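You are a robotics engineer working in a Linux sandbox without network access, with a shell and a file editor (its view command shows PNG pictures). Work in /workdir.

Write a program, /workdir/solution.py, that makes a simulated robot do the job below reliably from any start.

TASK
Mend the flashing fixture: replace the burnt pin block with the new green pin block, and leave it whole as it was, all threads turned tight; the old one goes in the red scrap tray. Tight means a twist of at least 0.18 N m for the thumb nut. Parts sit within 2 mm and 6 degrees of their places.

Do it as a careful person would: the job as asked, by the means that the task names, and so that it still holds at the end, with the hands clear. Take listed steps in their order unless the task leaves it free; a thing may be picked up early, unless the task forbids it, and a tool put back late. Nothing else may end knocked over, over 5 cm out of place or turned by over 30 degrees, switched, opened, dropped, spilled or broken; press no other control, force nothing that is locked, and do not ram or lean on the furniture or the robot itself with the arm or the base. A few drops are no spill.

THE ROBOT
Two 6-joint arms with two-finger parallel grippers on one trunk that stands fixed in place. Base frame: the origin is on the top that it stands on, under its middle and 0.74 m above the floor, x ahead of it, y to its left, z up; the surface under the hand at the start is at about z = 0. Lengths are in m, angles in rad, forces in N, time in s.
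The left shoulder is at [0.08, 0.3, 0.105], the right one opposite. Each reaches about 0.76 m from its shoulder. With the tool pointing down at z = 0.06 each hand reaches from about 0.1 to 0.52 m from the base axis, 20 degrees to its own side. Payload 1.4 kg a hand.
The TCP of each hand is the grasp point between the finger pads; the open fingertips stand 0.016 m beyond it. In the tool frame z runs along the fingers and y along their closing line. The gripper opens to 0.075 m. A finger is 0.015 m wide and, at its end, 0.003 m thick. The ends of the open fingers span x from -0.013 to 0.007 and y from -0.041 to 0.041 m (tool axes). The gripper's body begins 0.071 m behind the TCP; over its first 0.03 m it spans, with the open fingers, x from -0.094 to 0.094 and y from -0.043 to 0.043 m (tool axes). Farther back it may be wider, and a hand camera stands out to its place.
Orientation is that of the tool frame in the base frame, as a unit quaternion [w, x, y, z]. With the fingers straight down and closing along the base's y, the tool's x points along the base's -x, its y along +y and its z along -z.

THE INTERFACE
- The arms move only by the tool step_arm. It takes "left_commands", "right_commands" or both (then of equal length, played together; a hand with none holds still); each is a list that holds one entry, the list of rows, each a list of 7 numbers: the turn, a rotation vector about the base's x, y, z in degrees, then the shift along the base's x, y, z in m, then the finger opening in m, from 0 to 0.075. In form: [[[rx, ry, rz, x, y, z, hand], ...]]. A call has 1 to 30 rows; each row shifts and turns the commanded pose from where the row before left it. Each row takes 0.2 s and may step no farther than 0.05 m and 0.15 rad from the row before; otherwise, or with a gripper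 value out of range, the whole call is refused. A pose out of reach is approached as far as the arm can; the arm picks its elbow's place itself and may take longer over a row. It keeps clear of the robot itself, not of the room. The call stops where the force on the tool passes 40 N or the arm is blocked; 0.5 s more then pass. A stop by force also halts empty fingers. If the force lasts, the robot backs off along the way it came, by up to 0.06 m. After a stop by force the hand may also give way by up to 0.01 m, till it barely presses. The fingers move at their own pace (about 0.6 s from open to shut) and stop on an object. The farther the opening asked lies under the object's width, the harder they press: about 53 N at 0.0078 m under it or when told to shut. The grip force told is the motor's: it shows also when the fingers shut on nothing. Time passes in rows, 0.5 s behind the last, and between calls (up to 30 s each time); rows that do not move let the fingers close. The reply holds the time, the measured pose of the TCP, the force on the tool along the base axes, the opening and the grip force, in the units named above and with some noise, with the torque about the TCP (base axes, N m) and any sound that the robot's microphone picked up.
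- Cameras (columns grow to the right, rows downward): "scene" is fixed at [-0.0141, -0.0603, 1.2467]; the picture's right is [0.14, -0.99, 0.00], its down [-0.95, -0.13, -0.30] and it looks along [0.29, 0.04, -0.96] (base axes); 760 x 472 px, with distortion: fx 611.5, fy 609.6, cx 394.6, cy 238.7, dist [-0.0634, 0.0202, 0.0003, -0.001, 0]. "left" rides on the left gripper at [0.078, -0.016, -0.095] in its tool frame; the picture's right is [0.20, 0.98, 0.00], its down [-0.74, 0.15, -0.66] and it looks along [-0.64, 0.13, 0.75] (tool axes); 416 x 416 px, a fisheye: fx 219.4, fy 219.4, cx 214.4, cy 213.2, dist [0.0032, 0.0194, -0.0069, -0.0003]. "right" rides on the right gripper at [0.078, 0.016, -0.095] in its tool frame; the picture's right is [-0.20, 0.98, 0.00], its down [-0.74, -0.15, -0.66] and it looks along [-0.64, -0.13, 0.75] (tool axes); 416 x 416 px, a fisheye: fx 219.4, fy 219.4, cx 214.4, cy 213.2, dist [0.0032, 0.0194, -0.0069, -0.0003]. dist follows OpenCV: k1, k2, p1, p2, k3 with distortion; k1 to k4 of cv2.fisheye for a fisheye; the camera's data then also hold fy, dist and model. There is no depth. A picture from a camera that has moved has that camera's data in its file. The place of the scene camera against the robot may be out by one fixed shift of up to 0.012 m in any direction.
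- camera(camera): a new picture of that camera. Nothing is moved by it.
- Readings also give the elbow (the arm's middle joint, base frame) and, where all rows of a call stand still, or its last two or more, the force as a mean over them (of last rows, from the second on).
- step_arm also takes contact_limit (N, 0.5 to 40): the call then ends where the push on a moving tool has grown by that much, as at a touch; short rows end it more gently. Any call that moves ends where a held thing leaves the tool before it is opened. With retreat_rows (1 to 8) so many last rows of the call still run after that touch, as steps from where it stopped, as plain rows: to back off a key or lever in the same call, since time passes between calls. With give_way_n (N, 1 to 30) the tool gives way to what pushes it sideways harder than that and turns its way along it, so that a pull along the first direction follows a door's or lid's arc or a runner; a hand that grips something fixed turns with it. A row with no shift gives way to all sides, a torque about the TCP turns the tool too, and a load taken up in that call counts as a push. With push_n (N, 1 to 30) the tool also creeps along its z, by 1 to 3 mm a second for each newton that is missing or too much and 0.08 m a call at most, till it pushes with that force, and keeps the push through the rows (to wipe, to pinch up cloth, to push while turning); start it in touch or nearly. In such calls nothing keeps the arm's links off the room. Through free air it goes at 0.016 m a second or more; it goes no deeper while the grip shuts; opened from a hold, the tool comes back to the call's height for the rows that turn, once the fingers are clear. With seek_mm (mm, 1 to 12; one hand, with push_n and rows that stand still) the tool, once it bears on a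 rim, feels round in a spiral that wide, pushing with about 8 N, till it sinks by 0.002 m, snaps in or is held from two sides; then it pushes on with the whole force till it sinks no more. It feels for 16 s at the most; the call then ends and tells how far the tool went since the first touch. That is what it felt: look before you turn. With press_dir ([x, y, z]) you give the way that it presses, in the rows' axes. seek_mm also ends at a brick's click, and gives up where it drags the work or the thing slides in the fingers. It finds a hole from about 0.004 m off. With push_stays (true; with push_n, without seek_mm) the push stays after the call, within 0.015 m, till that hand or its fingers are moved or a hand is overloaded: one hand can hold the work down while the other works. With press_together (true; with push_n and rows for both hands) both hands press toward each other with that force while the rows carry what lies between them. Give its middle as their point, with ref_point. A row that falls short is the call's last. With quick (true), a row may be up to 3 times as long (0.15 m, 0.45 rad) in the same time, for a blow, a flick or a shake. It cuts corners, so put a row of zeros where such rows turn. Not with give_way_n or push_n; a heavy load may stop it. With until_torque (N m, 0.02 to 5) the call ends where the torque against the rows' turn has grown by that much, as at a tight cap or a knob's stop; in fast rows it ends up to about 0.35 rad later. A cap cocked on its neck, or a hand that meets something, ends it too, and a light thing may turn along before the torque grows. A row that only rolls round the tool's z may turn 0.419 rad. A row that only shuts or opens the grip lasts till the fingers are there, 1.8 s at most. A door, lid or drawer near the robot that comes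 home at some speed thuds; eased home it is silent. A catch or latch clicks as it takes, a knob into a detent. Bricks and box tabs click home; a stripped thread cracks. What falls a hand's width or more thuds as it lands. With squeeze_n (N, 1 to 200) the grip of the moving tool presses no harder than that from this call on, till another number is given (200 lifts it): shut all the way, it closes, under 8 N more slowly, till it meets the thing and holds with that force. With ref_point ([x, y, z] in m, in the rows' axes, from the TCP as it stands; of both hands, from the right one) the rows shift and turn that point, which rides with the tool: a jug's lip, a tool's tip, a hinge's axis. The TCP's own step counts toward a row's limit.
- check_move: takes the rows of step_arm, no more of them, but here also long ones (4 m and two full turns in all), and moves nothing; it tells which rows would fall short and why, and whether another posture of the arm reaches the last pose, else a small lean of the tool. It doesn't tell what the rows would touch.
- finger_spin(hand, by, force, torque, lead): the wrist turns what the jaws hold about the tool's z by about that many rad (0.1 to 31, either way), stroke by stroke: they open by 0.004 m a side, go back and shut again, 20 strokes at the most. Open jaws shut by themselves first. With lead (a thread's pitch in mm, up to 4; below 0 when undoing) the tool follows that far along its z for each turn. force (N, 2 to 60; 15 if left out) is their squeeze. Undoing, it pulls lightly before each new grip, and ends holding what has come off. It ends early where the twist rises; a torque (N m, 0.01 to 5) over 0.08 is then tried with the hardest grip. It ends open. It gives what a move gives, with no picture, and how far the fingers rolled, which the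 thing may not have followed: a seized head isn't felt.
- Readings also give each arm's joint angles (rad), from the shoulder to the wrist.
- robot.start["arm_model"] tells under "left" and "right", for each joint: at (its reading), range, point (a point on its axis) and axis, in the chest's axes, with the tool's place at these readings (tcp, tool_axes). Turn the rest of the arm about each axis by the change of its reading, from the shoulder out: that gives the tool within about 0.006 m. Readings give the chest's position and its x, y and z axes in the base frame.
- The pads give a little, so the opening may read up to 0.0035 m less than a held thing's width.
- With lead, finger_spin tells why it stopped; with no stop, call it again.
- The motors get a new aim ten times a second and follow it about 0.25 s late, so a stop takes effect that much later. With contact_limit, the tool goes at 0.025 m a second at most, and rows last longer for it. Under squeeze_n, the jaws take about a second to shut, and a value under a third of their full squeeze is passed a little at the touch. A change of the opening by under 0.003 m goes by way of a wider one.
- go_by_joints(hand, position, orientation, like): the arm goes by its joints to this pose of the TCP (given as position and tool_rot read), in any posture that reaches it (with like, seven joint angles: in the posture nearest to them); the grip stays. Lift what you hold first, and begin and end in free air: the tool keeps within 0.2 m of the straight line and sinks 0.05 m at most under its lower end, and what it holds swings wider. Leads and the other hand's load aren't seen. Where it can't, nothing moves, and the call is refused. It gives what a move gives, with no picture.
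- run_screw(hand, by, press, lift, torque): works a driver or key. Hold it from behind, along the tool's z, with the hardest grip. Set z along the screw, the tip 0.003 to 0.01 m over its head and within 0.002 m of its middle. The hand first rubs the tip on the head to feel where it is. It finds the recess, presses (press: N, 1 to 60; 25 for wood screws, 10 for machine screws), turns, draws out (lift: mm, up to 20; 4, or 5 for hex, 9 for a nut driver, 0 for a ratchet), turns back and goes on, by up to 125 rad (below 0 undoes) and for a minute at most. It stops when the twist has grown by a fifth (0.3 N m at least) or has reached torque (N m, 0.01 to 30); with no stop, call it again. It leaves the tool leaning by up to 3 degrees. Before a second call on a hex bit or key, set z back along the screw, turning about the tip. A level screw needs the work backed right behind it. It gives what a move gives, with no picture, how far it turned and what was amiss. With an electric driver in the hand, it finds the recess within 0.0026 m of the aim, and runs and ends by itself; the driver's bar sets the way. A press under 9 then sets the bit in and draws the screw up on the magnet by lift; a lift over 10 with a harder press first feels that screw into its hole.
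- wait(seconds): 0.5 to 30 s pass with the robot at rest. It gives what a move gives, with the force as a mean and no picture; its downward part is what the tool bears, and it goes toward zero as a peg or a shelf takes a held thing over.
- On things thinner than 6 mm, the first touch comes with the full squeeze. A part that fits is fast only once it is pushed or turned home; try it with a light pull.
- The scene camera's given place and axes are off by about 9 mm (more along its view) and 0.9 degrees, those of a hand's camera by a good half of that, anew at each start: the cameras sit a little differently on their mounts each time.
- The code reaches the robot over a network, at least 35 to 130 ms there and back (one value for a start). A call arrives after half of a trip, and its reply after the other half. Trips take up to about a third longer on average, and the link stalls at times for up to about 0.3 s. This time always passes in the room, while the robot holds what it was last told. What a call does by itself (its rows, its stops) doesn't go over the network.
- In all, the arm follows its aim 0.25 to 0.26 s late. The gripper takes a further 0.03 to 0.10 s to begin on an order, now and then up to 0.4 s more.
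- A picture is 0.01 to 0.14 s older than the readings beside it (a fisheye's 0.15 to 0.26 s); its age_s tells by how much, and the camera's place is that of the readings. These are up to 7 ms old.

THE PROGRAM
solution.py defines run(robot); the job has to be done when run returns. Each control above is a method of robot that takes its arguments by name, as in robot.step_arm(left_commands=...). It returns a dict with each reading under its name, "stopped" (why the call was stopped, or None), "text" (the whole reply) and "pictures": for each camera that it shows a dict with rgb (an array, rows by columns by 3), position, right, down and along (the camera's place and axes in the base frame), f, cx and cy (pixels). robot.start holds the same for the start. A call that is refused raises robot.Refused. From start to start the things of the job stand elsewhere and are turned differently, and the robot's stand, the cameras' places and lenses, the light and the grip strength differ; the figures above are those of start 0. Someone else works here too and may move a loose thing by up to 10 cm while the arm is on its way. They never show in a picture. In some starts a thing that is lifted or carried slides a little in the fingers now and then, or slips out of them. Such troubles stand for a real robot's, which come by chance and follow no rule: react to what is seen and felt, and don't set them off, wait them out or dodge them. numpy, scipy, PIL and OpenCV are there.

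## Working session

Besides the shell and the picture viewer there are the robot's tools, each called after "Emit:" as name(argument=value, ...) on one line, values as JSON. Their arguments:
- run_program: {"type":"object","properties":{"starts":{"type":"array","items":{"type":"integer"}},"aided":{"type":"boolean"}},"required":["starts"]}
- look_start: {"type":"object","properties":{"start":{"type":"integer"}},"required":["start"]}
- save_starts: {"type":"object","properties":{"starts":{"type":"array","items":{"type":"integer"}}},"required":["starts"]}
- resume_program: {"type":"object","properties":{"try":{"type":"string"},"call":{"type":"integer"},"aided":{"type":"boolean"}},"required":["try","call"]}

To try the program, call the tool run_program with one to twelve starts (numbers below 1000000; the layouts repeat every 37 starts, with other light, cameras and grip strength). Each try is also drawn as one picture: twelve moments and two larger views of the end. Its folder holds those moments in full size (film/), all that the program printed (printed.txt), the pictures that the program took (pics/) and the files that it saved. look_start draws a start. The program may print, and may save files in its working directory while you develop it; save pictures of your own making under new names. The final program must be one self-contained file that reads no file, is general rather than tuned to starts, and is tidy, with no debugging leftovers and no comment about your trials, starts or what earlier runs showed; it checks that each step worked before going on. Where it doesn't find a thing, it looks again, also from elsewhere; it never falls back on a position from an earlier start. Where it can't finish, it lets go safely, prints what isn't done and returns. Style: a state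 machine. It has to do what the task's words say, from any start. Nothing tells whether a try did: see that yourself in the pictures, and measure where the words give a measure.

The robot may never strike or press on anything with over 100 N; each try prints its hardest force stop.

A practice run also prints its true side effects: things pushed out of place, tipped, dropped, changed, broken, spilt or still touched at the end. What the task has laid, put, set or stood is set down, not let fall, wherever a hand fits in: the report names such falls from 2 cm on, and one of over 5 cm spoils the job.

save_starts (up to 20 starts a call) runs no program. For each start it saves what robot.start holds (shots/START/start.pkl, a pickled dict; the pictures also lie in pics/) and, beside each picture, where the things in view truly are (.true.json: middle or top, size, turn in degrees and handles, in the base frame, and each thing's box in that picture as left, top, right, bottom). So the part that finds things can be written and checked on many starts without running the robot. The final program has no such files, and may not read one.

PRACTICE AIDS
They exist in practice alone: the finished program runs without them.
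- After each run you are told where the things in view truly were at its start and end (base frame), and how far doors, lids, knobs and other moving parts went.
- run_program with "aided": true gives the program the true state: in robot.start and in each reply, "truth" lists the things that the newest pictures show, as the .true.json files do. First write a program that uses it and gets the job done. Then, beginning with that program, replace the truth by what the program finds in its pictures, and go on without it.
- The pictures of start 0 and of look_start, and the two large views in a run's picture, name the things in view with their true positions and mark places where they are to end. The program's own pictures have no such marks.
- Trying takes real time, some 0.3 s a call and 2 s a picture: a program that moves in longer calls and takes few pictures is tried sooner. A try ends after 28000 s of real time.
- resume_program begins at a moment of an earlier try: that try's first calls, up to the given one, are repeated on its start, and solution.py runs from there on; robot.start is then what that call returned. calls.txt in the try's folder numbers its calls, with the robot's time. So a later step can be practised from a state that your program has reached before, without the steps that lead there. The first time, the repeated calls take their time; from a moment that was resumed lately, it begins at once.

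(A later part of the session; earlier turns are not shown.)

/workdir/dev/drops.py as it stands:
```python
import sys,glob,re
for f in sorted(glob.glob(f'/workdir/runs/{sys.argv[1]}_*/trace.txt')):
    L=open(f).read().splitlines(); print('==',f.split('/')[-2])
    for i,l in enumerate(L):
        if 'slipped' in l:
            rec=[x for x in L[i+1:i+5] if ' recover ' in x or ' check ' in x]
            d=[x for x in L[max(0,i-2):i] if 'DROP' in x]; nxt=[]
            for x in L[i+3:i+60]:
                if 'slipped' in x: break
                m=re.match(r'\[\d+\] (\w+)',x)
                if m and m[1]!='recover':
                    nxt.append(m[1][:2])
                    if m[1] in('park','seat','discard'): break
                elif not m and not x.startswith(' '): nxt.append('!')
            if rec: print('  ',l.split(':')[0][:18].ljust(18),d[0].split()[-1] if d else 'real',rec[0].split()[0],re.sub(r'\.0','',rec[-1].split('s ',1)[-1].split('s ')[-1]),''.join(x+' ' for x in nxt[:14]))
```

Emit:
run_program(starts=[118,119,120,121,122,123,124,125], aided=true)

```text
start 118: the program ran to its end; ended at 566 s after 285 calls; force stops 0; side effects: none; picture: runs/044_start118/film.png
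truly, at the start (base frame, m): green pin block middle [0.215, -0.194, 0.009], turned -18.0 degrees; nest plate middle [0.3, -0.01, 0.037], turned -90.0 degrees; reference board middle [0.3, -0.01, 0.041], turned -90.0 degrees; red bridge middle [0.3, -0.01, 0.05], turned -90.0 degrees; thumb nut middle [0.3, 0.046, 0.066], turned -90.0 degrees; thumb nut middle [0.3, -0.066, 0.066], turned -90.0 degrees; burnt pin block middle [0.3, -0.01, 0.027], turned -90.0 degrees; red scrap tray top [0.398, -0.191, 0.004], turned -74.0 degrees; white plug middle [0.351, 0.291, 0.005], turned -90.0 degrees; white plug middle [0.351, 0.245, 0.005], turned -90.0 degrees; blue plug middle [0.348, 0.345, 0.005], turned -90.0 degrees; red scrap tray middle [0.398, -0.191, 0.014], turned -74.0 degrees; docked watch head middle [0.469, 0.42, 0.051], turned -20.0 degrees; blue plug middle [0.347, 0.391, 0.005], turned -90.0 degrees; red plug middle [0.348, 0.445, 0.005], turned -90.0 degrees; white lead middle [0.229, 0.268, 0.002]
truly, at the end (base frame, m): green pin block middle [0.282, -0.125, 0.02], turned -16.0 degrees; nest plate middle [0.181, 0.068, 0.003], turned -89.0 degrees; reference board middle [0.228, -0.129, 0.004], turned -60.0 degrees; red bridge middle [0.284, -0.213, 0.01], turned -90.0 degrees; thumb nut middle [0.252, 0.097, 0.007], turned -76.0 degrees; thumb nut middle [0.173, -0.055, 0.007], turned -172.0 degrees; burnt pin block middle [0.4, -0.191, 0.013], turned -164.0 degrees; red scrap tray top [0.398, -0.191, 0.004], turned -74.0 degrees; white plug middle [0.351, 0.291, 0.005], turned -90.0 degrees; blue plug middle [0.348, 0.345, 0.005], turned -90.0 degrees; red scrap tray middle [0.398, -0.191, 0.014], turned -74.0 degrees; white plug middle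 [0.351, 0.245, 0.005], turned -90.0 degrees; docked watch head middle [0.469, 0.42, 0.051], turned -20.0 degrees; blue plug middle [0.347, 0.391, 0.005], turned -90.0 degrees; white lead middle [0.229, 0.268, 0.002]; blue lead middle [0.229, 0.368, 0.002]
the reference board does not show clearly in the fingers

start 119: the program ran to its end; ended at 817 s after 457 calls; force stops 0; side effects: none; picture: runs/044_start119/film.png
truly, at the start (base frame, m): green pin block middle [0.369, 0.213, 0.009], turned -72.0 degrees; nest plate middle [0.3, 0.04, 0.037], turned -90.0 degrees; reference board middle [0.3, 0.04, 0.041], turned -90.0 degrees; red bridge middle [0.3, 0.04, 0.05], turned -90.0 degrees; thumb nut middle [0.3, 0.096, 0.066], turned -90.0 degrees; thumb nut middle [0.3, -0.016, 0.066], turned -90.0 degrees; burnt pin block middle [0.3, 0.04, 0.027], turned -90.0 degrees; red scrap tray top [0.245, -0.163, 0.004], turned -106.0 degrees; white plug middle [0.351, 0.295, 0.005], turned -90.0 degrees; white plug middle [0.351, 0.341, 0.005], turned -90.0 degrees; blue plug middle [0.348, 0.395, 0.005], turned -90.0 degrees; blue plug middle [0.347, 0.441, 0.005], turned -90.0 degrees; docked watch head middle [0.469, 0.47, 0.051], turned -20.0 degrees; white lead middle [0.229, 0.318, 0.002]; red plug middle [0.348, 0.495, 0.005], turned -90.0 degrees; red scrap tray middle [0.245, -0.163, 0.014], turned -106.0 degrees
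truly, at the end (base frame, m): green pin block middle [0.3, 0.04, 0.027], turned -90.0 degrees; nest plate middle [0.3, 0.04, 0.037], turned -90.0 degrees; reference board middle [0.151, -0.079, 0.004], turned -90.0 degrees; red bridge middle [0.252, 0.187, 0.01], turned -150.0 degrees; thumb nut middle [0.35, -0.092, 0.007], turned -98.0 degrees; burnt pin block middle [0.247, -0.164, 0.013], turned -17.0 degrees; red scrap tray top [0.245, -0.163, 0.004], turned -106.0 degrees; red scrap tray middle [0.245, -0.163, 0.014], turned -106.0 degrees; fixture leaflet middle [0.547, -0.088, 0.133], turned -79.0 degrees; white plug middle [0.351, 0.295, 0.005], turned -90.0 degrees; white lead middle [0.229, 0.318, 0.002]; white plug middle [0.351, 0.341, 0.005], turned -90.0 degrees; blue plug middle [0.348, 0.395, 0.005], turned -90.0 degrees; blue lead middle [0.229, 0.418, 0.002]; blue plug middle [0.347, 0.441, 0.005], turned -90.0 degrees

start 120: the program ran to its end; ended at 674 s after 346 calls; force stops 0; side effects: none; picture: runs/044_start120/film.png
truly, at the start (base frame, m): green pin block middle [0.285, 0.195, 0.009], turned -172.0 degrees; nest plate middle [0.35, 0.04, 0.037], turned -90.0 degrees; reference board middle [0.35, 0.04, 0.041], turned -90.0 degrees; red bridge middle [0.35, 0.04, 0.05], turned -90.0 degrees; thumb nut middle [0.35, 0.096, 0.066], turned -90.0 degrees; thumb nut middle [0.35, -0.016, 0.066], turned -90.0 degrees; burnt pin block middle [0.35, 0.04, 0.027], turned -90.0 degrees; red scrap tray top [0.269, -0.155, 0.004], turned -57.0 degrees; white plug middle [0.401, 0.295, 0.005], turned -90.0 degrees; white plug middle [0.401, 0.341, 0.005], turned -90.0 degrees; blue plug middle [0.398, 0.395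, 0.005], turned -90.0 degrees; white lead middle [0.279, 0.318, 0.002]; blue plug middle [0.397, 0.441, 0.005], turned -90.0 degrees; blue lead middle [0.279, 0.418, 0.002]; red scrap tray middle [0.269, -0.155, 0.014], turned -57.0 degrees; docked watch head middle [0.519, 0.47, 0.051], turned -20.0 degrees
truly, at the end (base frame, m): green pin block middle [0.35, 0.04, 0.027], turned -90.0 degrees; nest plate middle [0.35, 0.04, 0.037], turned -90.0 degrees; reference board middle [0.399, 0.166, 0.004], turned -119.0 degrees; red bridge middle [0.173, 0.044, 0.01], turned -90.0 degrees; thumb nut middle [0.255, 0.144, 0.007], turned -70.0 degrees; thumb nut middle [0.367, -0.111, 0.007], turned -59.0 degrees; burnt pin block middle [0.274, -0.152, 0.013], turned -58.0 degrees; red scrap tray top [0.269, -0.155, 0.004], turned -57.0 degrees; red scrap tray middle [0.269, -0.155, 0.014], turned -57.0 degrees; fixture leaflet middle [0.592, -0.063, 0.133], turned -83.0 degrees; white plug middle [0.401, 0.295, 0.005], turned -90.0 degrees; white lead middle [0.279, 0.318, 0.002]; white plug middle [0.401, 0.341, 0.005], turned -90.0 degrees; blue plug middle [0.398, 0.395, 0.005], turned -90.0 degrees

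start 121: the program ran to its end; ended at 678 s after 338 calls; force stops 0; side effects: fx block is still touched; picture: runs/044_start121/film.png
truly, at the start (base frame, m): green pin block middle [0.4, 0.025, 0.009], turned 149.0 degrees; nest plate middle [0.3, 0.04, 0.037], turned -90.0 degrees; reference board middle [0.3, 0.04, 0.041], turned -90.0 degrees; red bridge middle [0.3, 0.04, 0.05], turned -90.0 degrees; thumb nut middle [0.3, 0.096, 0.066], turned -90.0 degrees; thumb nut middle [0.3, -0.016, 0.066], turned -90.0 degrees; red scrap tray top [0.272, -0.142, 0.004], turned -122.0 degrees; white plug middle [0.351, 0.295, 0.005], turned -90.0 degrees; white plug middle [0.351, 0.341, 0.005], turned -90.0 degrees; blue plug middle [0.348, 0.395, 0.005], turned -90.0 degrees; blue plug middle [0.347, 0.441, 0.005], turned -90.0 degrees; docked watch head middle [0.469, 0.47, 0.051], turned -20.0 degrees; white lead middle [0.229, 0.318, 0.002]; red plug middle [0.348, 0.495, 0.005], turned -90.0 degrees; blue lead middle [0.229, 0.418, 0.002]; red scrap tray middle [0.272, -0.142, 0.014], turned -122.0 degrees
truly, at the end (base frame, m): green pin block middle [0.37, -0.218, 0.102], turned -169.0 degrees; nest plate middle [0.2, 0.043, 0.003], turned -90.0 degrees; reference board middle [0.187, -0.082, 0.004], turned -120.0 degrees; red bridge middle [0.298, 0.185, 0.01], turned 0.0 degrees; thumb nut middle [0.298, 0.24, 0.007], turned -65.0 degrees; thumb nut middle [0.187, 0.155, 0.007], turned -66.0 degrees; burnt pin block middle [0.273, -0.142, 0.013], turned -123.0 degrees; red scrap tray top [0.272, -0.142, 0.004], turned -122.0 degrees; white plug middle [0.351, 0.295, 0.005], turned -90.0 degrees; white plug middle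 [0.351, 0.341, 0.005], turned -90.0 degrees; red scrap tray middle [0.272, -0.142, 0.014], turned -122.0 degrees; docked watch head middle [0.469, 0.47, 0.051], turned -20.0 degrees; white lead middle [0.229, 0.318, 0.002]; blue lead middle [0.229, 0.418, 0.002]; fixture leaflet middle [0.575, -0.066, 0.133], turned -92.0 degrees; red plug middle [0.347, 0.541, 0.005], turned -90.0 degrees
park, green pin block: there is no room to put the green pin block down
park, green pin block: there is no room to put the green pin block down
park, green pin block: there is no room to put the green pin block down
park, green pin block: there is no room to put the green pin block down

start 122: the program ran to its end; ended at 903 s after 494 calls; force stops 0; side effects: none; picture: runs/044_start122/film.png
truly, at the start (base frame, m): green pin block middle [0.451, 0.178, 0.009], turned -25.0 degrees; nest plate middle [0.35, 0.04, 0.037], turned -90.0 degrees; reference board middle [0.35, 0.04, 0.041], turned -90.0 degrees; red bridge middle [0.35, 0.04, 0.05], turned -90.0 degrees; thumb nut middle [0.35, 0.096, 0.066], turned -90.0 degrees; thumb nut middle [0.35, -0.016, 0.066], turned -90.0 degrees; burnt pin block middle [0.35, 0.04, 0.027], turned -90.0 degrees; red scrap tray top [0.371, -0.193, 0.004], turned -53.0 degrees; white plug middle [0.401, 0.295, 0.005], turned -90.0 degrees; white plug middle [0.401, 0.341, 0.005], turned -90.0 degrees; blue plug middle [0.398, 0.395, 0.005], turned -90.0 degrees; red scrap tray middle [0.371, -0.193, 0.014], turned -53.0 degrees; white lead middle [0.279, 0.318, 0.002]; blue plug middle [0.397, 0.441, 0.005], turned -90.0 degrees; blue lead middle [0.279, 0.418, 0.002]; docked watch head middle [0.519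, 0.47, 0.051], turned -20.0 degrees
truly, at the end (base frame, m): green pin block middle [0.35, 0.04, 0.027], turned -90.0 degrees; nest plate middle [0.35, 0.04, 0.037], turned -90.0 degrees; reference board middle [0.34, 0.186, 0.004], turned -89.0 degrees; red bridge middle [0.187, 0.044, 0.01], turned -90.0 degrees; thumb nut middle [0.286, 0.155, 0.007], turned -62.0 degrees; thumb nut middle [0.233, -0.08, 0.007], turned -16.0 degrees; burnt pin block middle [0.375, -0.197, 0.013], turned 125.0 degrees; red scrap tray top [0.373, -0.196, 0.004], turned -54.0 degrees; red scrap tray middle [0.373, -0.196, 0.014], turned -54.0 degrees; fixture leaflet middle [0.626, 0.033, 0.133], turned -87.0 degrees; white plug middle [0.401, 0.295, 0.005], turned -90.0 degrees; white lead middle [0.279, 0.318, 0.002]; white plug middle [0.401, 0.341, 0.005], turned -90.0 degrees

start 123: the program ran to its end; ended at 721 s after 390 calls; force stops 0; side effects: none; picture: runs/044_start123/film.png
truly, at the start (base frame, m): green pin block middle [0.448, 0.176, 0.009], turned -19.0 degrees; nest plate middle [0.35, -0.01, 0.037], turned -90.0 degrees; reference board middle [0.35, -0.01, 0.041], turned -90.0 degrees; red bridge middle [0.35, -0.01, 0.05], turned -90.0 degrees; thumb nut middle [0.35, 0.046, 0.066], turned -90.0 degrees; thumb nut middle [0.35, -0.066, 0.066], turned -90.0 degrees; burnt pin block middle [0.35, -0.01, 0.027], turned -90.0 degrees; red scrap tray top [0.335, -0.196, 0.004], turned -83.0 degrees; white plug middle [0.401, 0.291, 0.005], turned -90.0 degrees; white plug middle [0.401, 0.245, 0.005], turned -90.0 degrees; blue plug middle [0.398, 0.345, 0.005], turned -90.0 degrees; blue plug middle [0.397, 0.391,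 0.005], turned -90.0 degrees; red scrap tray middle [0.335, -0.196, 0.014], turned -83.0 degrees; white lead middle [0.279, 0.268, 0.002]; docked watch head middle [0.519, 0.42, 0.051], turned -20.0 degrees; blue lead middle [0.279, 0.368, 0.002]
truly, at the end (base frame, m): green pin block middle [0.35, -0.01, 0.027], turned -90.0 degrees; nest plate middle [0.35, -0.01, 0.037], turned -90.0 degrees; reference board middle [0.208, 0.101, 0.004], turned -90.0 degrees; red bridge middle [0.178, -0.015, 0.01], turned -90.0 degrees; thumb nut middle [0.269, 0.096, 0.007], turned 106.0 degrees; thumb nut middle [0.239, -0.126, 0.007], turned 109.0 degrees; burnt pin block middle [0.338, -0.195, 0.013], turned -84.0 degrees; red scrap tray top [0.335, -0.196, 0.004], turned -83.0 degrees; white plug middle [0.401, 0.291, 0.005], turned -90.0 degrees; blue plug middle [0.398, 0.345, 0.005], turned -90.0 degrees; white plug middle [0.401, 0.245, 0.005], turned -90.0 degrees; blue plug middle [0.397, 0.391, 0.005], turned -90.0 degrees; blue lead middle [0.279, 0.368, 0.002]; white lead middle [0.279, 0.268, 0.002]; red plug middle [0.398, 0.445, 0.005], turned -90.0 degrees; docked watch head middle [0.519, 0.42, 0.051], turned -20.0 degrees

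start 124: the program ran to its end; ended at 766 s after 403 calls; force stops 0; side effects: none; picture: runs/044_start124/film.png
truly, at the start (base frame, m): green pin block middle [0.249, 0.211, 0.009], turned -135.0 degrees; nest plate middle [0.35, 0.04, 0.037], turned -90.0 degrees; reference board middle [0.35, 0.04, 0.041], turned -90.0 degrees; red bridge middle [0.35, 0.04, 0.05], turned -90.0 degrees; thumb nut middle [0.35, 0.096, 0.066], turned -90.0 degrees; thumb nut middle [0.35, -0.016, 0.066], turned -90.0 degrees; burnt pin block middle [0.35, 0.04, 0.027], turned -90.0 degrees; red scrap tray top [0.298, -0.176, 0.004], turned -59.0 degrees; white plug middle [0.401, 0.295, 0.005], turned -90.0 degrees; white plug middle [0.401, 0.341, 0.005], turned -90.0 degrees; blue plug middle [0.398, 0.395, 0.005], turned -90.0 degrees; white lead middle [0.279, 0.318, 0.002]; blue plug middle [0.397, 0.441, 0.005], turned -90.0 degrees; red scrap tray middle [0.298, -0.176, 0.014], turned -59.0 degrees; blue lead middle [0.279, 0.418, 0.002]; docked watch head middle [0.519, 0.47, 0.051], turned -20.0 degrees
truly, at the end (base frame, m): green pin block middle [0.35, 0.04, 0.027], turned -90.0 degrees; nest plate middle [0.35, 0.04, 0.037], turned -90.0 degrees; reference board middle [0.259, -0.081, 0.004], turned -150.0 degrees; red bridge middle [0.374, 0.181, 0.01], turned -31.0 degrees; thumb nut middle [0.211, 0.158, 0.007], turned -76.0 degrees; thumb nut middle [0.388, -0.095, 0.007], turned 59.0 degrees; burnt pin block middle [0.304, -0.175, 0.013], turned 31.0 degrees; red scrap tray top [0.298, -0.176, 0.004], turned -59.0 degrees; red scrap tray middle [0.298, -0.176, 0.014], turned -59.0 degrees; fixture leaflet middle [0.61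, 0.002, 0.133], turned -86.0 degrees; white plug middle [0.401, 0.295, 0.005], turned -90.0 degrees; white lead middle [0.279, 0.318, 0.002]; white plug middle [0.401, 0.341, 0.005], turned -90.0 degrees; blue plug middle [0.398, 0.395, 0.005], turned -90.0 degrees; blue lead middle [0.279, 0.418, 0.002]; blue plug middle [0.397, 0.441, 0.005], turned -90.0 degrees
the nest plate does not show clearly in the fingers

start 125: the program ran to its end; ended at 666 s after 341 calls; force stops 0; side effects: none; picture: runs/044_start125/film.png
truly, at the start (base frame, m): green pin block middle [0.367, -0.055, 0.009], turned 164.0 degrees; nest plate middle [0.3, 0.04, 0.037], turned -90.0 degrees; reference board middle [0.3, 0.04, 0.041], turned -90.0 degrees; red bridge middle [0.3, 0.04, 0.05], turned -90.0 degrees; thumb nut middle [0.3, 0.096, 0.066], turned -90.0 degrees; thumb nut middle [0.3, -0.016, 0.066], turned -90.0 degrees; red scrap tray top [0.258, -0.158, 0.004], turned -100.0 degrees; white plug middle [0.351, 0.295, 0.005], turned -90.0 degrees; white plug middle [0.351, 0.341, 0.005], turned -90.0 degrees; blue plug middle [0.348, 0.395, 0.005], turned -90.0 degrees; blue plug middle [0.347, 0.441, 0.005], turned -90.0 degrees; docked watch head middle [0.469, 0.47, 0.051], turned -20.0 degrees; white lead middle [0.229, 0.318, 0.002]; red scrap tray middle [0.258, -0.158, 0.014], turned -100.0 degrees; red plug middle [0.348, 0.495, 0.005], turned -90.0 degrees; blue lead middle [0.229, 0.418, 0.002]
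truly, at the end (base frame, m): green pin block middle [0.3, 0.04, 0.027], turned -90.0 degrees; nest plate middle [0.3, 0.04, 0.037], turned -90.0 degrees; reference board middle [0.171, -0.082, 0.004], turned -91.0 degrees; red bridge middle [0.303, 0.184, 0.01], turned 1.0 degrees; thumb nut middle [0.34, 0.084, 0.025], turned -73.0 degrees; thumb nut middle [0.188, 0.155, 0.007], turned 95.0 degrees; burnt pin block middle [0.26, -0.158, 0.013], turned -10.0 degrees; red scrap tray top [0.258, -0.158, 0.004], turned -100.0 degrees; red scrap tray middle [0.258, -0.158, 0.014], turned -100.0 degrees; fixture leaflet middle [0.55, 0.031, 0.133], turned -92.0 degrees; white plug middle [0.351, 0.295, 0.005], turned -90.0 degrees; white lead middle [0.229, 0.318, 0.002]; white plug middle [0.351, 0.341, 0.005], turned -90.0 degrees; blue plug middle [0.348, 0.395, 0.005], turned -90.0 degrees; blue lead middle [0.229, 0.418, 0.002]; blue plug middle [0.347, 0.441, 0.005], turned -90.0 degrees
```

```bash
cd /workdir/dev; python3 drops.py 044 | cut -c1-150; for d in ../runs/044_*; do echo $d; grep -v "^\[\|^ \|slipped" $d/trace.txt | cut -c1-130 | uniq -c; tail -1 $d/trace.txt | cut -c1-100; done
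```

```text
== 044_start118
   park, right thumb  2/14 [49] [300, 46, 66] y-90 t0 [173, -55, 7] y-172 t180 ch un 
   park, left thumb n 5/11 [89] [252, 97, 7] y-76 t0 [173, -55, 7] y-172 t180 ch pi gr pa 
   park, nest plate   9/13 [156] [181, 68, 3] y-89 t0 ch pi gr di 
   seat, green pin bl 8/20 [209] [282, -125, 20] y-16 t27 ch fi pi fi pi fi pi fi pi fi pi fi pi fi 
== 044_start119
   discard, burnt pin 16/19 [265] [238, -169, 13] y-18 t0 ch pi gr di 
   seat, green pin bl 14/19 [311] [306, 48, 32] y-121 t13 ch pi gr 
   seat, green pin bl 1/10 [335] [307, 46, 32] y-121 t9 ch pi gr 
   seat, green pin bl 1/10 [354] [312, 42, 32] y-120 t0 ch pi gr 
   seat, green pin bl 1/10 [372] [314, 39, 32] y-120 t0 ch pi gr se 
== 044_start120
   park, right thumb  3/11 [65] [350, 96, 66] y-90 t0 [367, -111, 7] y-59 t0 ch un 
   park, left thumb n 7/13 [135] [255, 144, 7] y-70 t0 [367, -111, 7] y-59 t0 ch pi gr pa 
   discard, burnt pin 5/19 [242] [350, 39, 30] y-89 t7 ch pi pi gr di 
== 044_start121
   seat, green pin bl 12/27 [293] [388, -15, 21] y180 t90 ch pi gr pa 
== 044_start122
   park, right thumb  4/13 [58] [350, 96, 66] y-90 t0 [233, -80, 7] y-16 t0 ch un pa 
   discard, burnt pin 4/20 [235] [359, 34, 32] y-76 t0 ch pi gr 
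   discard, burnt pin 12/31 [257] [375, -80, 21] y61 t90 ch pi gr 
   park, burnt pin bl 8/21 [289] [324, -126, 9] y-67 t0 ch pi gr di 
   seat, green pin bl 2/27 [343] [450, 178, 9] y-25 t0 ch pi gr 
   seat, green pin bl 21/27 [365] [360, 53, 32] y-86 t0 ch pi gr 
   seat, green pin bl 1/5 [389] [361, 52, 32] y-86 t0 ch pi gr 
   seat, green pin bl 1/5 [409] [363, 51, 32] y-86 t0 ch pi gr se 
== 044_start123
   park, right thumb  8/13 [73] [350, 46, 66] y-90 t0 [239, -126, 7] y109 t0 ch un un 
   park, left thumb n 6/11 [131] [269, 96, 7] y106 t0 [239, -126, 7] y109 t0 ch pi gr pa 
   park, green pin bl 3/12 [262] [438, 176, 9] y-19 t0 ch pi gr pa 
   seat, green pin bl 14/19 [311] [350, -10, 27] y-90 t0 ch pi gr se 
== 044_start124
   park, left thumb n 11/14 [167] [211, 158, 7] y-76 t0 [388, -95, 7] y59 t0 ch pi gr pa 
   seat, nest plate   11/13 [317] [423, 50, 3] y-90 t180 ch pi ! gr pa 
   seat, nest plate   10/14 [364] [261, 13, 3] y-99 t0 ch pi pi gr se 
== 044_start125
   park, left thumb n 3/11 [119] [340, 84, 25] y-73 t0 [188, 155, 7] y95 t0 ch pi pi gr pa 
   seat, nest plate   2/12 [289] [206, 37, 3] y-89 t0 ch pi gr se 
../runs/044_start118
      1 the reference board does not show clearly in the fingers
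[283] pick r green pin block 566s/4s [282.0, -125.0, 20.0] y-16.0 t27
../runs/044_start119
[455] verify l nest plate 816s/3s [300.0, 40.0, 37.0] y-90.0 t0
../runs/044_start120
[344] verify l nest plate 674s/3s [350.0, 40.0, 37.0] y-90.0 t0
../runs/044_start121
      8 park, green pin block: there is no room to put the green pin block down
[338] park r green pin block 678s/0s [370.0, -218.0, 102.0] y-169.0 t90
../runs/044_start122
[492] verify l nest plate 902s/3s [350.0, 40.0, 37.0] y-90.0 t0
../runs/044_start123
[388] verify r nest plate 721s/2s [350.0, -10.0, 37.0] y-90.0 t0
../runs/044_start124
      1 the nest plate does not show clearly in the fingers
[401] verify l nest plate 766s/2s [350.0, 40.0, 37.0] y-90.0 t0
../runs/044_start125
[339] verify l nest plate 665s/3s [300.0, 40.0, 37.0] y-90.0 t0
```

```bash
cd /workdir/dev; sed -n 3,26p ../runs/044_start125/trace.txt | cut -c1-150; echo; grep -A22 "DROP green" ../runs/044_start118/trace.txt | cut -c1-120; ls ../runs/044_start118/pics/*.png | sed 's/.*\///;s/.png//' | awk -F_ '$1>200 && $1<260' | tr '\n' ' ';  ls ../runs/044_start125/pics/*.png | sed 's/.*\///;s/.png//' | awk -F_ '$1>110 && $1<160' | tr '\n' ' '
```

```text
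[16] allot r  28s/4s 
[20] unscrew l right thumb nut 135s/152s [300.0, 96.0, 66.0] y-90.0 t0 [300.0, -16.0, 72.0] y-105.0 t0
    nut 65.4/65.0
[55] unscrew l right thumb nut 151s/21s [300.0, 96.0, 66.0] y-90.0 t0 [300.0, -19.0, 85.0] y94.0 t1
    [67] lower True z-expected -3.8 xy [-1.83 -1.16]
[62] park l right thumb nut 167s/29s [300.0, 96.0, 66.0] y-90.0 t0 [188.0, 155.0, 7.0] y95.0 t0
[70] check l right thumb nut 167s/2s [300.0, 96.0, 66.0] y-90.0 t0 [188.0, 155.0, 7.0] y95.0 t0
[71] unscrew l left thumb nut 290s/170s [303.0, 94.0, 81.0] y-74.0 t1 [188.0, 155.0, 7.0] y95.0 t0
    [118] DROP left thumb nut row 3/11
park, left thumb nut: it slipped out of the fingers
[117] park l left thumb nut 298s/12s [340.0, 84.0, 25.0] y-73.0 t0 [188.0, 155.0, 7.0] y95.0 t0
[119] recover l left thumb nut 301s/3s [340.0, 84.0, 25.0] y-73.0 t0 [188.0, 155.0, 7.0] y95.0 t0
[121] check l left thumb nut 301s/4s [340.0, 84.0, 25.0] y-73.0 t0 [188.0, 155.0, 7.0] y95.0 t0
[123] pick l left thumb nut 309s/6s [340.0, 84.0, 25.0] y-73.0 t0 [188.0, 155.0, 7.0] y95.0 t0
[126] pick l red bridge 331s/23s [300.0, 40.0, 50.0] y-90.0 t0
[139] grasp l red bridge 336s/9s [301.0, 38.0, 79.0] y-90.0 t0
    [147] lower True z-expected -3.6 xy [-0.33 -0.91]
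[142] park l red bridge 351s/20s [303.0, 184.0, 10.0] y1.0 t0
[150] check l red bridge 351s/1s [303.0, 184.0, 10.0] y1.0 t0
    [168] lower True z-expected -1.7 xy [ 0.09 -0.34]
[152] pick l reference board 381s/30s [300.0, 40.0, 41.0] y-90.0 t0
[169] grasp l reference board 385s/6s [301.0, 39.0, 50.0] y-90.0 t0
    [177] lower True z-expected -2.3 xy [-1.19 -0.13]
[172] park l reference board 399s/16s [171.0, -82.0, 4.0] y-91.0 t0

    [208] DROP green pin block row 8/20
seat, green pin block: it slipped out of the fingers
[207] seat r green pin block 441s/6s [282.0, -125.0, 20.0] y-16.0 t27
[209] recover r green pin block 442s/2s [282.0, -125.0, 20.0] y-16.0 t27
[210] check r green pin block 442s/2s [282.0, -125.0, 20.0] y-16.0 t27
[211] find r green pin block 449s/8s [282.0, -125.0, 20.0] y-16.0 t27
[216] pick r green pin block 454s/5s [282.0, -125.0, 20.0] y-16.0 t27
[218] find r green pin block 458s/5s [282.0, -125.0, 20.0] y-16.0 t27
[221] pick r green pin block 462s/4s [282.0, -125.0, 20.0] y-16.0 t27
[223] find r green pin block 469s/8s [282.0, -125.0, 20.0] y-16.0 t27
[228] pick r green pin block 474s/5s [282.0, -125.0, 20.0] y-16.0 t27
[230] find r green pin block 481s/8s [282.0, -125.0, 20.0] y-16.0 t27
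[235] pick r green pin block 487s/5s [282.0, -125.0, 20.0] y-16.0 t27
[237] find r green pin block 490s/4s [282.0, -125.0, 20.0] y-16.0 t27
[240] pick r green pin block 494s/5s [282.0, -125.0, 20.0] y-16.0 t27
[242] find r green pin block 502s/8s [282.0, -125.0, 20.0] y-16.0 t27
[247] pick r green pin block 507s/4s [282.0, -125.0, 20.0] y-16.0 t27
[249] find r green pin block 513s/8s [282.0, -125.0, 20.0] y-16.0 t27
[254] pick r green pin block 518s/5s [282.0, -125.0, 20.0] y-16.0 t27
[256] find r green pin block 525s/8s [282.0, -125.0, 20.0] y-16.0 t27
[261] pick r green pin block 530s/5s [282.0, -125.0, 20.0] y-16.0 t27
[263] find r green pin block 537s/9s [282.0, -125.0, 20.0] y-16.0 t27
[268] pick r green pin block 542s/5s [282.0, -125.0, 20.0] y-16.0 t27
204_right 212_right 214_right 217_right 224_right 227_right 230_right 233_right 237_right 244_right 249_right 251_right 253_right 256_right 258_right 149_left 155_left 158_left 
```

```bash
cd /workdir; ls; wc -l dev/src/*.py; cat dev/cfg.json; ls runs | tail -5
```

```text
crop.py
dev
mont.py
pics
pp.sh
runs
shots
solution.py
start0
v
   99 dev/src/a_geometry.py
  182 dev/src/b_shapes.py
  328 dev/src/c_pictures.py
  381 dev/src/d_arm.py
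  368 dev/src/e_bench.py
  109 dev/src/f_plan.py
  486 dev/src/g_job.py
 1953 total
{"drops":{"block":0.6,"plate":0.25,"board":0.0,"bridge":0.0,"nut":0.5},"seed":3,"stop":"(job.bench.scrapped and job.bench.plate.seated) or sum(n for p,n in job.troubles.items())>=22 or max(job.troubles.values(),default=0)>=9 or max(job.visits.values())>=14"}
044_start121
044_start122
044_start123
044_start124
044_start125
```

```bash
cd /workdir; cat dev/head.txt; cat dev/src/g_job.py
```

```text
"""Mend the flashing fixture: swap the burnt pin block for the green one.

The two thumb nuts come off, then the bridge, the reference board and the nest plate, and each is
parked on bare mat. The burnt block goes in the scrap tray and the green one takes its place. The
stack goes back as it was, and the nuts are run down and tightened.

The arms' readings lie millimetres and degrees from the truth, so each hand finds its place by
fitting the outlines of known shapes to its camera's pictures. The state machine is the class Job.
"""

# ---------------------------------------------------------------- the job

class Job:
    """The state machine. Each state does one step, checks it and returns the next state."""

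    # Places to look from: x and y from the fixture, the height and the turn. y and turn are the left arm's.
    VIEWS = [(-0.06, 0.11, 0.125, -30), (0.02, 0.05, 0.125, 0), (0.0, 0.03, 0.12, -80)]
    MORE_VIEWS = [(0.04, 0.18, 0.14, 0), (-0.1, 0.2, 0.14, -30), (-0.1, 0.02, 0.14, -90), (0.03, 0.26, 0.14, 60)]
    PATIENCE = 10  # troubles with one part before giving up
    REPEATS = 30  # of one state with one part before giving up
    SWING = 100 * DEG  # of the wrist, to either side
    TIGHT = 0.35  # N m as read, the wrist's friction included

    def __init__(self, robot):
        self.link, self.bench = Link(robot), Bench()
        self.arms = [Arm(self.link, "left"), Arm(self.link, "right")]
        self.planner = Planner(self.bench, self.arms)
        self.arm = self.arms[0]  # the one at work; the other waits at home
        self.part = self.grip = None
        self.troubles, self.visits = Counter(), Counter()

    def run(self):
        state = self.begin
        while state:
            state = self.advance(state)

    def advance(self, state):
        self.visits[state.__name__, self.part] += 1
        try:
            following = state()
        except Trouble as trouble:
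            print(f"{state.__name__}, {self.part.name if self.part else 'bench'}: {trouble}")
            self.troubles[self.part] += 1
            if state in (self.pick, self.grasp):
                self.planner.failures[self.part, self.arm, self.grip.kind] += 1
            if state == self.park and self.arm.load and self.part.spot is not None:
                self.part.tried.append(self.part.spot)
            following = self.recover
        stuck = self.troubles[self.part] >= self.PATIENCE or max(self.visits.values()) >= self.REPEATS
        return self.give_up if stuck and following else following

    # What the states share

    def use(self, arm):
        if arm is not self.arm:
            self.travel(self.arm.home)
            self.arm = arm

    def travel(self, goal):
        self.arm.move(*self.planner.route(self.arm, goal))

    def rise(self, height):
        """Go straight up, gently."""
        tool = self.arm.tool()
        self.arm.move(*self.arm.path(tool, raised(tool, height))[1:], pace=0.008)

    def view(self, arm, x, y, z, turn):
        self.use(arm)
        self.travel(self.bench.base.frame @ tool_at((x, y * arm.side, z), turn * arm.side * DEG))

    def look(self):
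        """A picture from the working hand; it also tells where the hand and its load truly are."""
        arm, marks = self.arm, self.bench.landmarks()
        picture = arm.look()
        if arm.load and not arm.find_hold(picture):
            print(f"the {arm.load.name} does not show clearly in the fingers")
        picture.carried = arm.carried()
        picture.oriented = arm.take_bearings(picture, [(mark.shape, mark.frame) for mark in marks],
                                             self.bench.things(*marks) + picture.carried).good
        picture.carried = arm.carried()
        return picture

    def sight(self, part):
        """Look at a part that the hand is near; tells whether both are placed."""
        picture = self.look()
        if part.seated:
            return picture.oriented
        if not self.bench.locate(picture, part):
            return False
        if not self.bench.on_fixture(part.frame):
            self.arm.take_bearings(picture, [(part.shape, part.frame)], self.bench.things(part))
        return True

    def line_up(self, goal):
        """Bring the tool onto the frame that goal() gives, by looking and correcting."""
        for _ in range(4):
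            self.arm.settle(goal())
            oriented = self.look().oriented
            error = gap(goal(), self.arm.tool())
            if oriented and norm(error[:2]) < 0.0009 and abs(error[2]) < 0.0015 and abs(error[5]) < 0.6 * DEG:
                return
        if not oriented:
            raise Trouble("the fixture does not show")

    def hunt(self, thing):
        """Look for a thing from all round, first with the hand at work."""
        arms = [self.arm] if self.arm.load else sorted(self.arms, key=lambda arm: arm is not self.arm)
        for views in (self.VIEWS, self.MORE_VIEWS):
            for arm in arms:
                for view in views:
                    self.view(arm, *view)
                    if self.bench.locate(self.look(), thing):
                        return
        raise Trouble(f"the {thing.name} was not found")

    def nut_height(self, nut):
        """Look how high the nut sits on its stud; where it does not show, the height reckoned from its turns."""
        picture = self.look()
        quality, frame = self.bench.fit(picture, nut, nut.frame, spread(0.3, 0.3, 3, 0.5, 0.5, 0.1))
        return frame[2, 3] if quality > 0.6 and picture.oriented else nut.frame[2, 3]

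    def on_nut(self, nut, turn):
        """The tool frame for gripping the nut with the wrist turned by so much."""
        place = nut.frame[:3, 3] + nut.grips[0].tool[:3, 3]
        return tool_at(place, self.arm.chain.bearing(place) + turn)

    def wind_up(self, nut, turn):
        """Bring the open fingers round the nut with the wrist turned by so much."""
        arm, tool = self.arm, self.on_nut(nut, turn)
        arm.opening = nut.grips[0].opening
        if norm(gap(tool, arm.tool())[:3]) > 0.01:
            self.travel(raised(tool, 0.025))
            self.look()
            arm.trim()
            arm.move(*arm.path(arm.tool(), tool)[1:], pace=0.008)
            if not self.look().oriented:
                raise Trouble("the fixture does not show")
        else:
            arm.roll(tool_at(tool[:3, 3], arm.chain.heading(arm.tool())), tool)
        arm.settle(arm.path(arm.tool(), tool)[-1], 0.002)

    def stroke(self, nut, sense, squeeze):
        """Turn the nut by one swing of the wrist, down the thread if sense is 1 and up if it is -1."""
        arm, start = self.arm, self.on_nut(nut, sense * self.SWING)
        self.wind_up(nut, sense * self.SWING)
        nut.frame = raised(nut.frame, -sense * self.SWING / np.pi * nut.PITCH)
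        arm.opening = 0.0
        arm.roll(start, self.on_nut(nut, -sense * self.SWING), squeeze_n=squeeze)
        if abs(arm.read("opening") - nut.WIDTH) > 0.004:
            raise Trouble("the fingers have lost it")

    def feel(self, tool, height):
        """Touch the level that lies this far under the fingertips' place, and go up from there."""
        arm, level = self.arm, raised(tool, -height)
        arm.lower(raised(level, -0.005), level[2, 3] + 0.0025)
        touched = arm.tool()[2, 3]
        if touched > level[2, 3] + 0.006:
            raise Trouble("the hand meets something on the way down")
        if height <= 0.002:
            return arm.move(arm.sink_to(touched + 0.001))
        spare = 0.0019
        for _ in range(4):
            arm.settle(raised(tool, touched - level[2, 3] + spare))
            arm.loosen()
            excess = arm.tool()[2, 3] - touched - height - 0.0013
            if abs(excess) < 0.0009:
                return
            spare -= excess / 2

    def lift(self):
        """Draw the part that the fingers are shut on clear; tells whether it came. If not, they let go."""
        arm, part, grip, tool = self.arm, self.part, self.grip, self.arm.tool()
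        step = gap(inv(tool) @ part.frame, inv(grip.tool)) * [1, 0, 1, 0, 1, 0]
        arm.take(part, grip, moved(inv(grip.tool), step))
        seated, part.seated = part.seated, False
        if not arm.draw(raised(tool, self.bench.headroom(part, part.frame))):
            arm.move(tool, pace=0.008)
            part.seated = seated and part in self.bench.nuts
            arm.open(grip.opening)
            return False
        self.planner.failures.clear()
        self.bench.vacate(part)
        self.look()
        if part.lie != UPRIGHT and not grip.makeshift:
            arm.take(part, grip._replace(makeshift=True), arm.hold @ part.tip(grip))
        return True

    def set_down(self, frame):
        """Lower the load onto this frame, which lies just below, and let go."""
        arm, part = self.arm, self.arm.load
        tool = frame @ inv(arm.hold)
        if not arm.lower(raised(tool, -0.01), tool[2, 3] + 0.004):
            raise Trouble("it met nothing to rest on")
        if arm.tool()[2, 3] > tool[2, 3] + 0.007:
            raise Trouble("it met something on the way down")
        part.frame = levelled(arm.tool() @ arm.hold, frame[2, 3])
        arm.release()
        self.rise(0.04)

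    # States

    def begin(self):
        """Find the fixture in the scene camera's picture or, failing that, from the hands."""
        bench, picture = self.bench, Picture(self.link.shot("scene"))
        others = [(arm, y) for y in (0.15, 0.05) for arm in self.arms]
        while not bench.find_fixture(picture):
            if not others:
                raise Trouble("the fixture was not found")
            arm, y = others.pop(0)
            self.use(arm)
            self.travel(tool_at((0.3, y * arm.side, 0.14), 0))
            picture = arm.look()
        for thing in (bench.tray, bench.new):
            thing.frame = bench.discover(picture, thing)
        return self.survey

    def survey(self):
        """Look round with both hands for the tray, the green block and room for the parts."""
        bench = self.bench
        for arm in self.arms:
            mounted = False
            for view in self.VIEWS:
                self.view(arm, *view)
                mounted = mounted or arm.find_mount()
                picture = self.look()
                if picture.oriented:
                    for thing in (bench.tray, bench.new):
                        if thing.frame is None or norm(thing.frame[:2, 3] - picture.camera[:2, 3]) < 0.15:
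                            bench.locate(picture, thing)
                    bench.note_mat(picture)
            if not mounted:
                raise Trouble(f"the {arm.hand} fingers do not show clearly")
        return self.allot

    def allot(self):
        """Keep the handiest room on the mat for the parts that are hardest to place."""
        for thing in (self.bench.tray, self.bench.new):
            if thing.frame is None:
                self.hunt(thing)
        for part in (self.bench.plate, self.bench.bridge, self.bench.board):
            hold = self.planner.choose_hold(part, False)
            part.spot = self.planner.choose_spot(hold.arm, hold.grip, part)
        return self.choose

    def choose(self):
        """Pick the next part to work on, and the arm for it."""
        bench, due = self.bench, self.bench.due()
        if not due:
            return self.inspect
        part = self.part = due[0]
        if part is bench.old and bench.in_tray(part) and (self.troubles[part] > 3 or not self.planner.can_take(part)):
            print("the burnt pin block has fallen into the tray where the fingers do not get at it")
            bench.scrapped = True
            return self.choose
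        if part in bench.nuts and part.seated:
            self.use(self.planner.spinner(part))
            return self.screw if bench.scrapped else self.unscrew
        _, arm, self.grip = self.planner.choose_hold(part, bench.scrapped or part is bench.old)
        self.use(arm)
        return self.pick

    def unscrew(self):
        """Turn the nut till it has climbed to the end of its thread, and lift it off."""
        nut = self.part
        nut.tight = False
        self.stroke(nut, -1, nut.squeeze)
        while nut.frame[2, 3] < nut.seat[2, 3]:
            self.stroke(nut, -1, nut.squeeze)
        nut.frame = self.bench.seat_of(nut)
        self.grip = nut.grips[0]._replace(tool=inv(nut.frame) @ self.on_nut(nut, self.SWING))
        if self.lift():
            return self.deliver
        nut.frame = levelled(nut.frame, min(self.nut_height(nut) + 0.001, nut.seat[2, 3]))
        return self.unscrew

    def pick(self):
        """Bring the open fingers down round the part."""
        arm, part, grip, bench = self.arm, self.part, self.grip, self.bench
        planned, lie, nested = part.frame, part.lie, part is bench.board and bench.at_seat(part, part.frame)
        arm.opening = grip.width + arm.SPARE if nested else grip.opening
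        self.travel(raised(planned @ grip.tool, 0.045))
        if not self.sight(part):
            part.misses.append(planned[:3, 3])
            self.planner.failures[part, arm, grip.kind] += 0.4
            return self.find
        change = gap(part.frame, planned)
        if norm(change[:3]) > 0.015 or abs(change[5]) > 10 * DEG or part.lie != lie:
            return self.choose
        if part is bench.new and lie == UPRIGHT and not bench.label_read:
            raise Trouble("its label does not show from this side")
        # For a low grip the height is felt out: on the board's own disc in the nest, else on the mat.
        tips = grip.kind.place[2]
        ledge = BOARD_DISC if nested else 0.0 if tips < 0.004 and part.frame[2, 3] == 0 else None
        for height in (part.top - tips + 0.006, 0.0 if ledge is None else 0.002):
            arm.move(*arm.path(arm.tool(), raised(part.frame @ grip.tool, height))[1:], pace=0.008)
            if not self.sight(part) or part.lie != lie:
                raise Trouble("it does not show under the hand")
            arm.settle(raised(part.frame @ grip.tool, height))
        if ledge is not None:
            self.feel(part.frame @ grip.tool, tips - ledge)
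        return self.grasp

    def grasp(self):
        """Shut the fingers, a little higher if they catch on something wider, and lift the part."""
        arm, part, wide = self.arm, self.part, self.arm.opening
        for _ in range(3):
            excess = arm.shut(part.squeeze) - self.grip.width
            if -0.004 < excess < 0.002:
                break
            arm.open(wide)
            if excess < 0:
                raise Trouble("the fingers have missed it")
            arm.settle(raised(arm.tool(), 0.0015))
        else:
            raise Trouble("the fingers do not get to its sides")
        if self.lift():
            return self.deliver
        if part in self.bench.nuts and self.bench.at_seat(part, part.frame):
            part.frame, part.seated = self.bench.seat_of(part), True
        raise Trouble("it does not come away")

    def deliver(self):
        """Decide where the load goes."""
        arm, part = self.arm, self.part
        if not self.bench.scrapped and part is not self.bench.old:
            return self.park
        if self.planner.choose_goal(arm, arm.present_grip(), part) is None:
            return self.park
        return self.discard if part is self.bench.old else self.seat

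    def park(self):
        """Put the load down on bare mat."""
        arm, part, bench = self.arm, self.part, self.bench
        part.spot = self.planner.choose_spot(arm, arm.present_grip(), part)
        self.travel(raised(part.spot, 0.035) @ inv(arm.hold))
        bench.note_strays(self.look())
        if not bench.is_free(part, part.spot):
            raise Trouble("the spot is taken")
        arm.move(*arm.path(arm.tool(), raised(part.spot, 0.008) @ inv(arm.hold))[1:], pace=0.008)
        self.set_down(part.spot)
        part.spot = None
        return self.check

    def discard(self):
        """Put the burnt block down in the tray."""
        arm, bench = self.arm, self.bench
        for height in (0.06, 0.035):
            goal = self.planner.choose_goal(arm, arm.present_grip(), bench.old)
            if goal is None:
                return self.park
            self.travel(raised(goal, height) @ inv(arm.hold))
            if not bench.locate(self.look(), bench.tray):
                self.hunt(bench.tray)
                return self.deliver
        goal = flat_pose(*bench.tray.frame[:2, 3], bench.TRAY_FLOOR, yaw_of(goal))
        if norm(gap(goal, arm.tool() @ arm.hold)[:2]) > 0.012:
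            raise Trouble("the tray has moved")
        arm.move(*arm.path(arm.tool(), raised(goal, 0.008) @ inv(arm.hold))[1:], pace=0.008)
        self.set_down(goal)
        bench.scrapped = True
        return self.check

    def seat(self):
        """Put the load in its place in the fixture, and see that it is all the way down."""
        arm, part, bench = self.arm, self.part, self.bench
        goal = self.planner.choose_goal(arm, arm.present_grip(), part)
        if goal is None:
            return self.park
        over = raised(goal, part.entry + 0.004 - goal[2, 3])
        self.travel(raised(over, 0.012) @ inv(arm.hold))
        self.look()
        self.line_up(lambda: over @ inv(arm.hold))
        for attempt in range(3):
            tool = goal @ inv(arm.hold)
            if attempt:
                arm.jiggle(tool)
            arm.lower(raised(tool, -0.008), tool[2, 3] + 0.002, most=7)
            self.look()
            off = gap(arm.tool() @ arm.hold, goal)
            if norm(off[:2]) > 0.0016 + 0.0003 * self.troubles[part]:
                break
            if part in bench.nuts and off[2] < -0.004:
                part.lay(OVERTURNED)
                arm.take(part, arm.grip._replace(makeshift=True), arm.hold @ pose(UP * 0.004))
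                raise Trouble("it finds no thread, so it is upside down")
            if off[2] < 0.002:
                arm.release()
                part.frame = bench.seat_of(part)
                return self.verify
        raise Trouble(f"it stays {norm(off[:3]):.4f} m from its place")

    def verify(self):
        """See that the part has stayed in its seat; from two sides unless the studs hold it."""
        arm, part = self.arm, self.part
        self.rise(0.03)
        place = np.r_[part.frame[:2, 3], max(arm.tool()[2, 3], 0.1)]
        bearing = arm.chain.bearing(place)
        turn = wrap(arm.chain.heading(arm.tool()) - bearing)
        pictures, needed = [], 1 if part.entry == STUD_TOP else 2
        for swing in (0, 100, 10, 90):
            if swing:
                self.travel(tool_at(place, bearing + turn - np.copysign(swing * DEG, turn)))
            pictures.append(self.look())
            if len(pictures) >= needed and self.bench.shows_seated(pictures[-needed:], part):
                part.seated = True
                return self.choose
        raise Trouble("it does not sit in its place")

    def check(self):
        """See how the part that has left the fingers lies."""
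        return self.choose if self.sight(self.part) else self.find

    def screw(self):
        """Run the nut down with a light grip, which slips before it could do harm."""
        nut = self.part
        while nut.frame[2, 3] > nut.HOME + 0.0003:
            self.stroke(nut, 1, 12)
        return self.tighten

    def tighten(self):
        """Turn the nut in small steps till it takes the torque, and see that it is down."""
        nut, arm = self.part, self.arm
        for _ in range(4):
            self.wind_up(nut, self.SWING)
            nut.frame = levelled(nut.frame, max(self.nut_height(nut) - 0.0005, nut.HOME))
            if nut.frame[2, 3] > nut.HOME + 0.002:
                return self.screw
            if abs(arm.shut(60) - nut.WIDTH) > 0.004:
                raise Trouble("the fingers have missed it")
            turn, step = self.SWING, 6 * DEG
            while turn > -self.SWING:
                turn -= step
                arm.move(arm.reachable(self.on_nut(nut, turn)))
                torque = arm.read("ft_torque")[2]
                if torque > self.TIGHT:
                    arm.open(nut.grips[0].opening)
                    nut.frame, nut.tight = levelled(nut.frame, nut.HOME), True
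                    self.rise(0.02)
                    return self.choose
                step = (5 if torque > 0.13 else 16) * DEG
        raise Trouble("it does not come tight")

    def find(self):
        """Look for a part that is not where it was."""
        self.hunt(self.part)
        return self.choose

    def inspect(self):
        """Look over the finished work."""
        bench = self.bench
        self.part = bench.old
        self.hunt(bench.tray)
        if not bench.locate(self.look(), bench.old):
            self.hunt(bench.old)
        return self.choose if bench.due() else self.finish

    def recover(self):
        """Get clear of the work, and go on from how things stand."""
        arm, part = self.arm, self.part
        if not arm.load:
            arm.let_go()
        if arm.tool()[2, 3] < 0.11:
            self.rise(0.025)
        arm.trim()
        if part is None:
            return self.begin if self.bench.base.frame is None else self.survey
        if arm.load:
            return self.deliver
        return self.choose if part.seated else self.check

    def give_up(self):
        """Put down what is held, draw back and tell what is left to do."""
        arm, bench = self.arm, self.bench
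        with suppress(Trouble):
            if arm.load:
                self.park()
        with suppress(Trouble):
            if arm.load:
                arm.lower(arm.sink_to(FINGER_REACH), arm.tool()[2, 3])
        with suppress(Trouble):
            arm.let_go()
            self.travel(arm.home)
        left = [f"the {part.name} is not {'in the tray' if part is bench.old else 'in its place'}"
                for part in (bench.old, bench.new, *bench.stack)
                if not (bench.scrapped if part is bench.old else part.seated)]
        left += [f"the {nut.name} is not tight" for nut in bench.nuts if not nut.tight]
        print("Not done:", "; ".join(left) or "the last check")

    def finish(self):
        """Take the hand clear of the work."""
        self.travel(self.arm.home)
        print("Done: the green pin block is fitted, both nuts are tight and the burnt block is in the tray.")


def run(robot):
    Job(robot).run()
```

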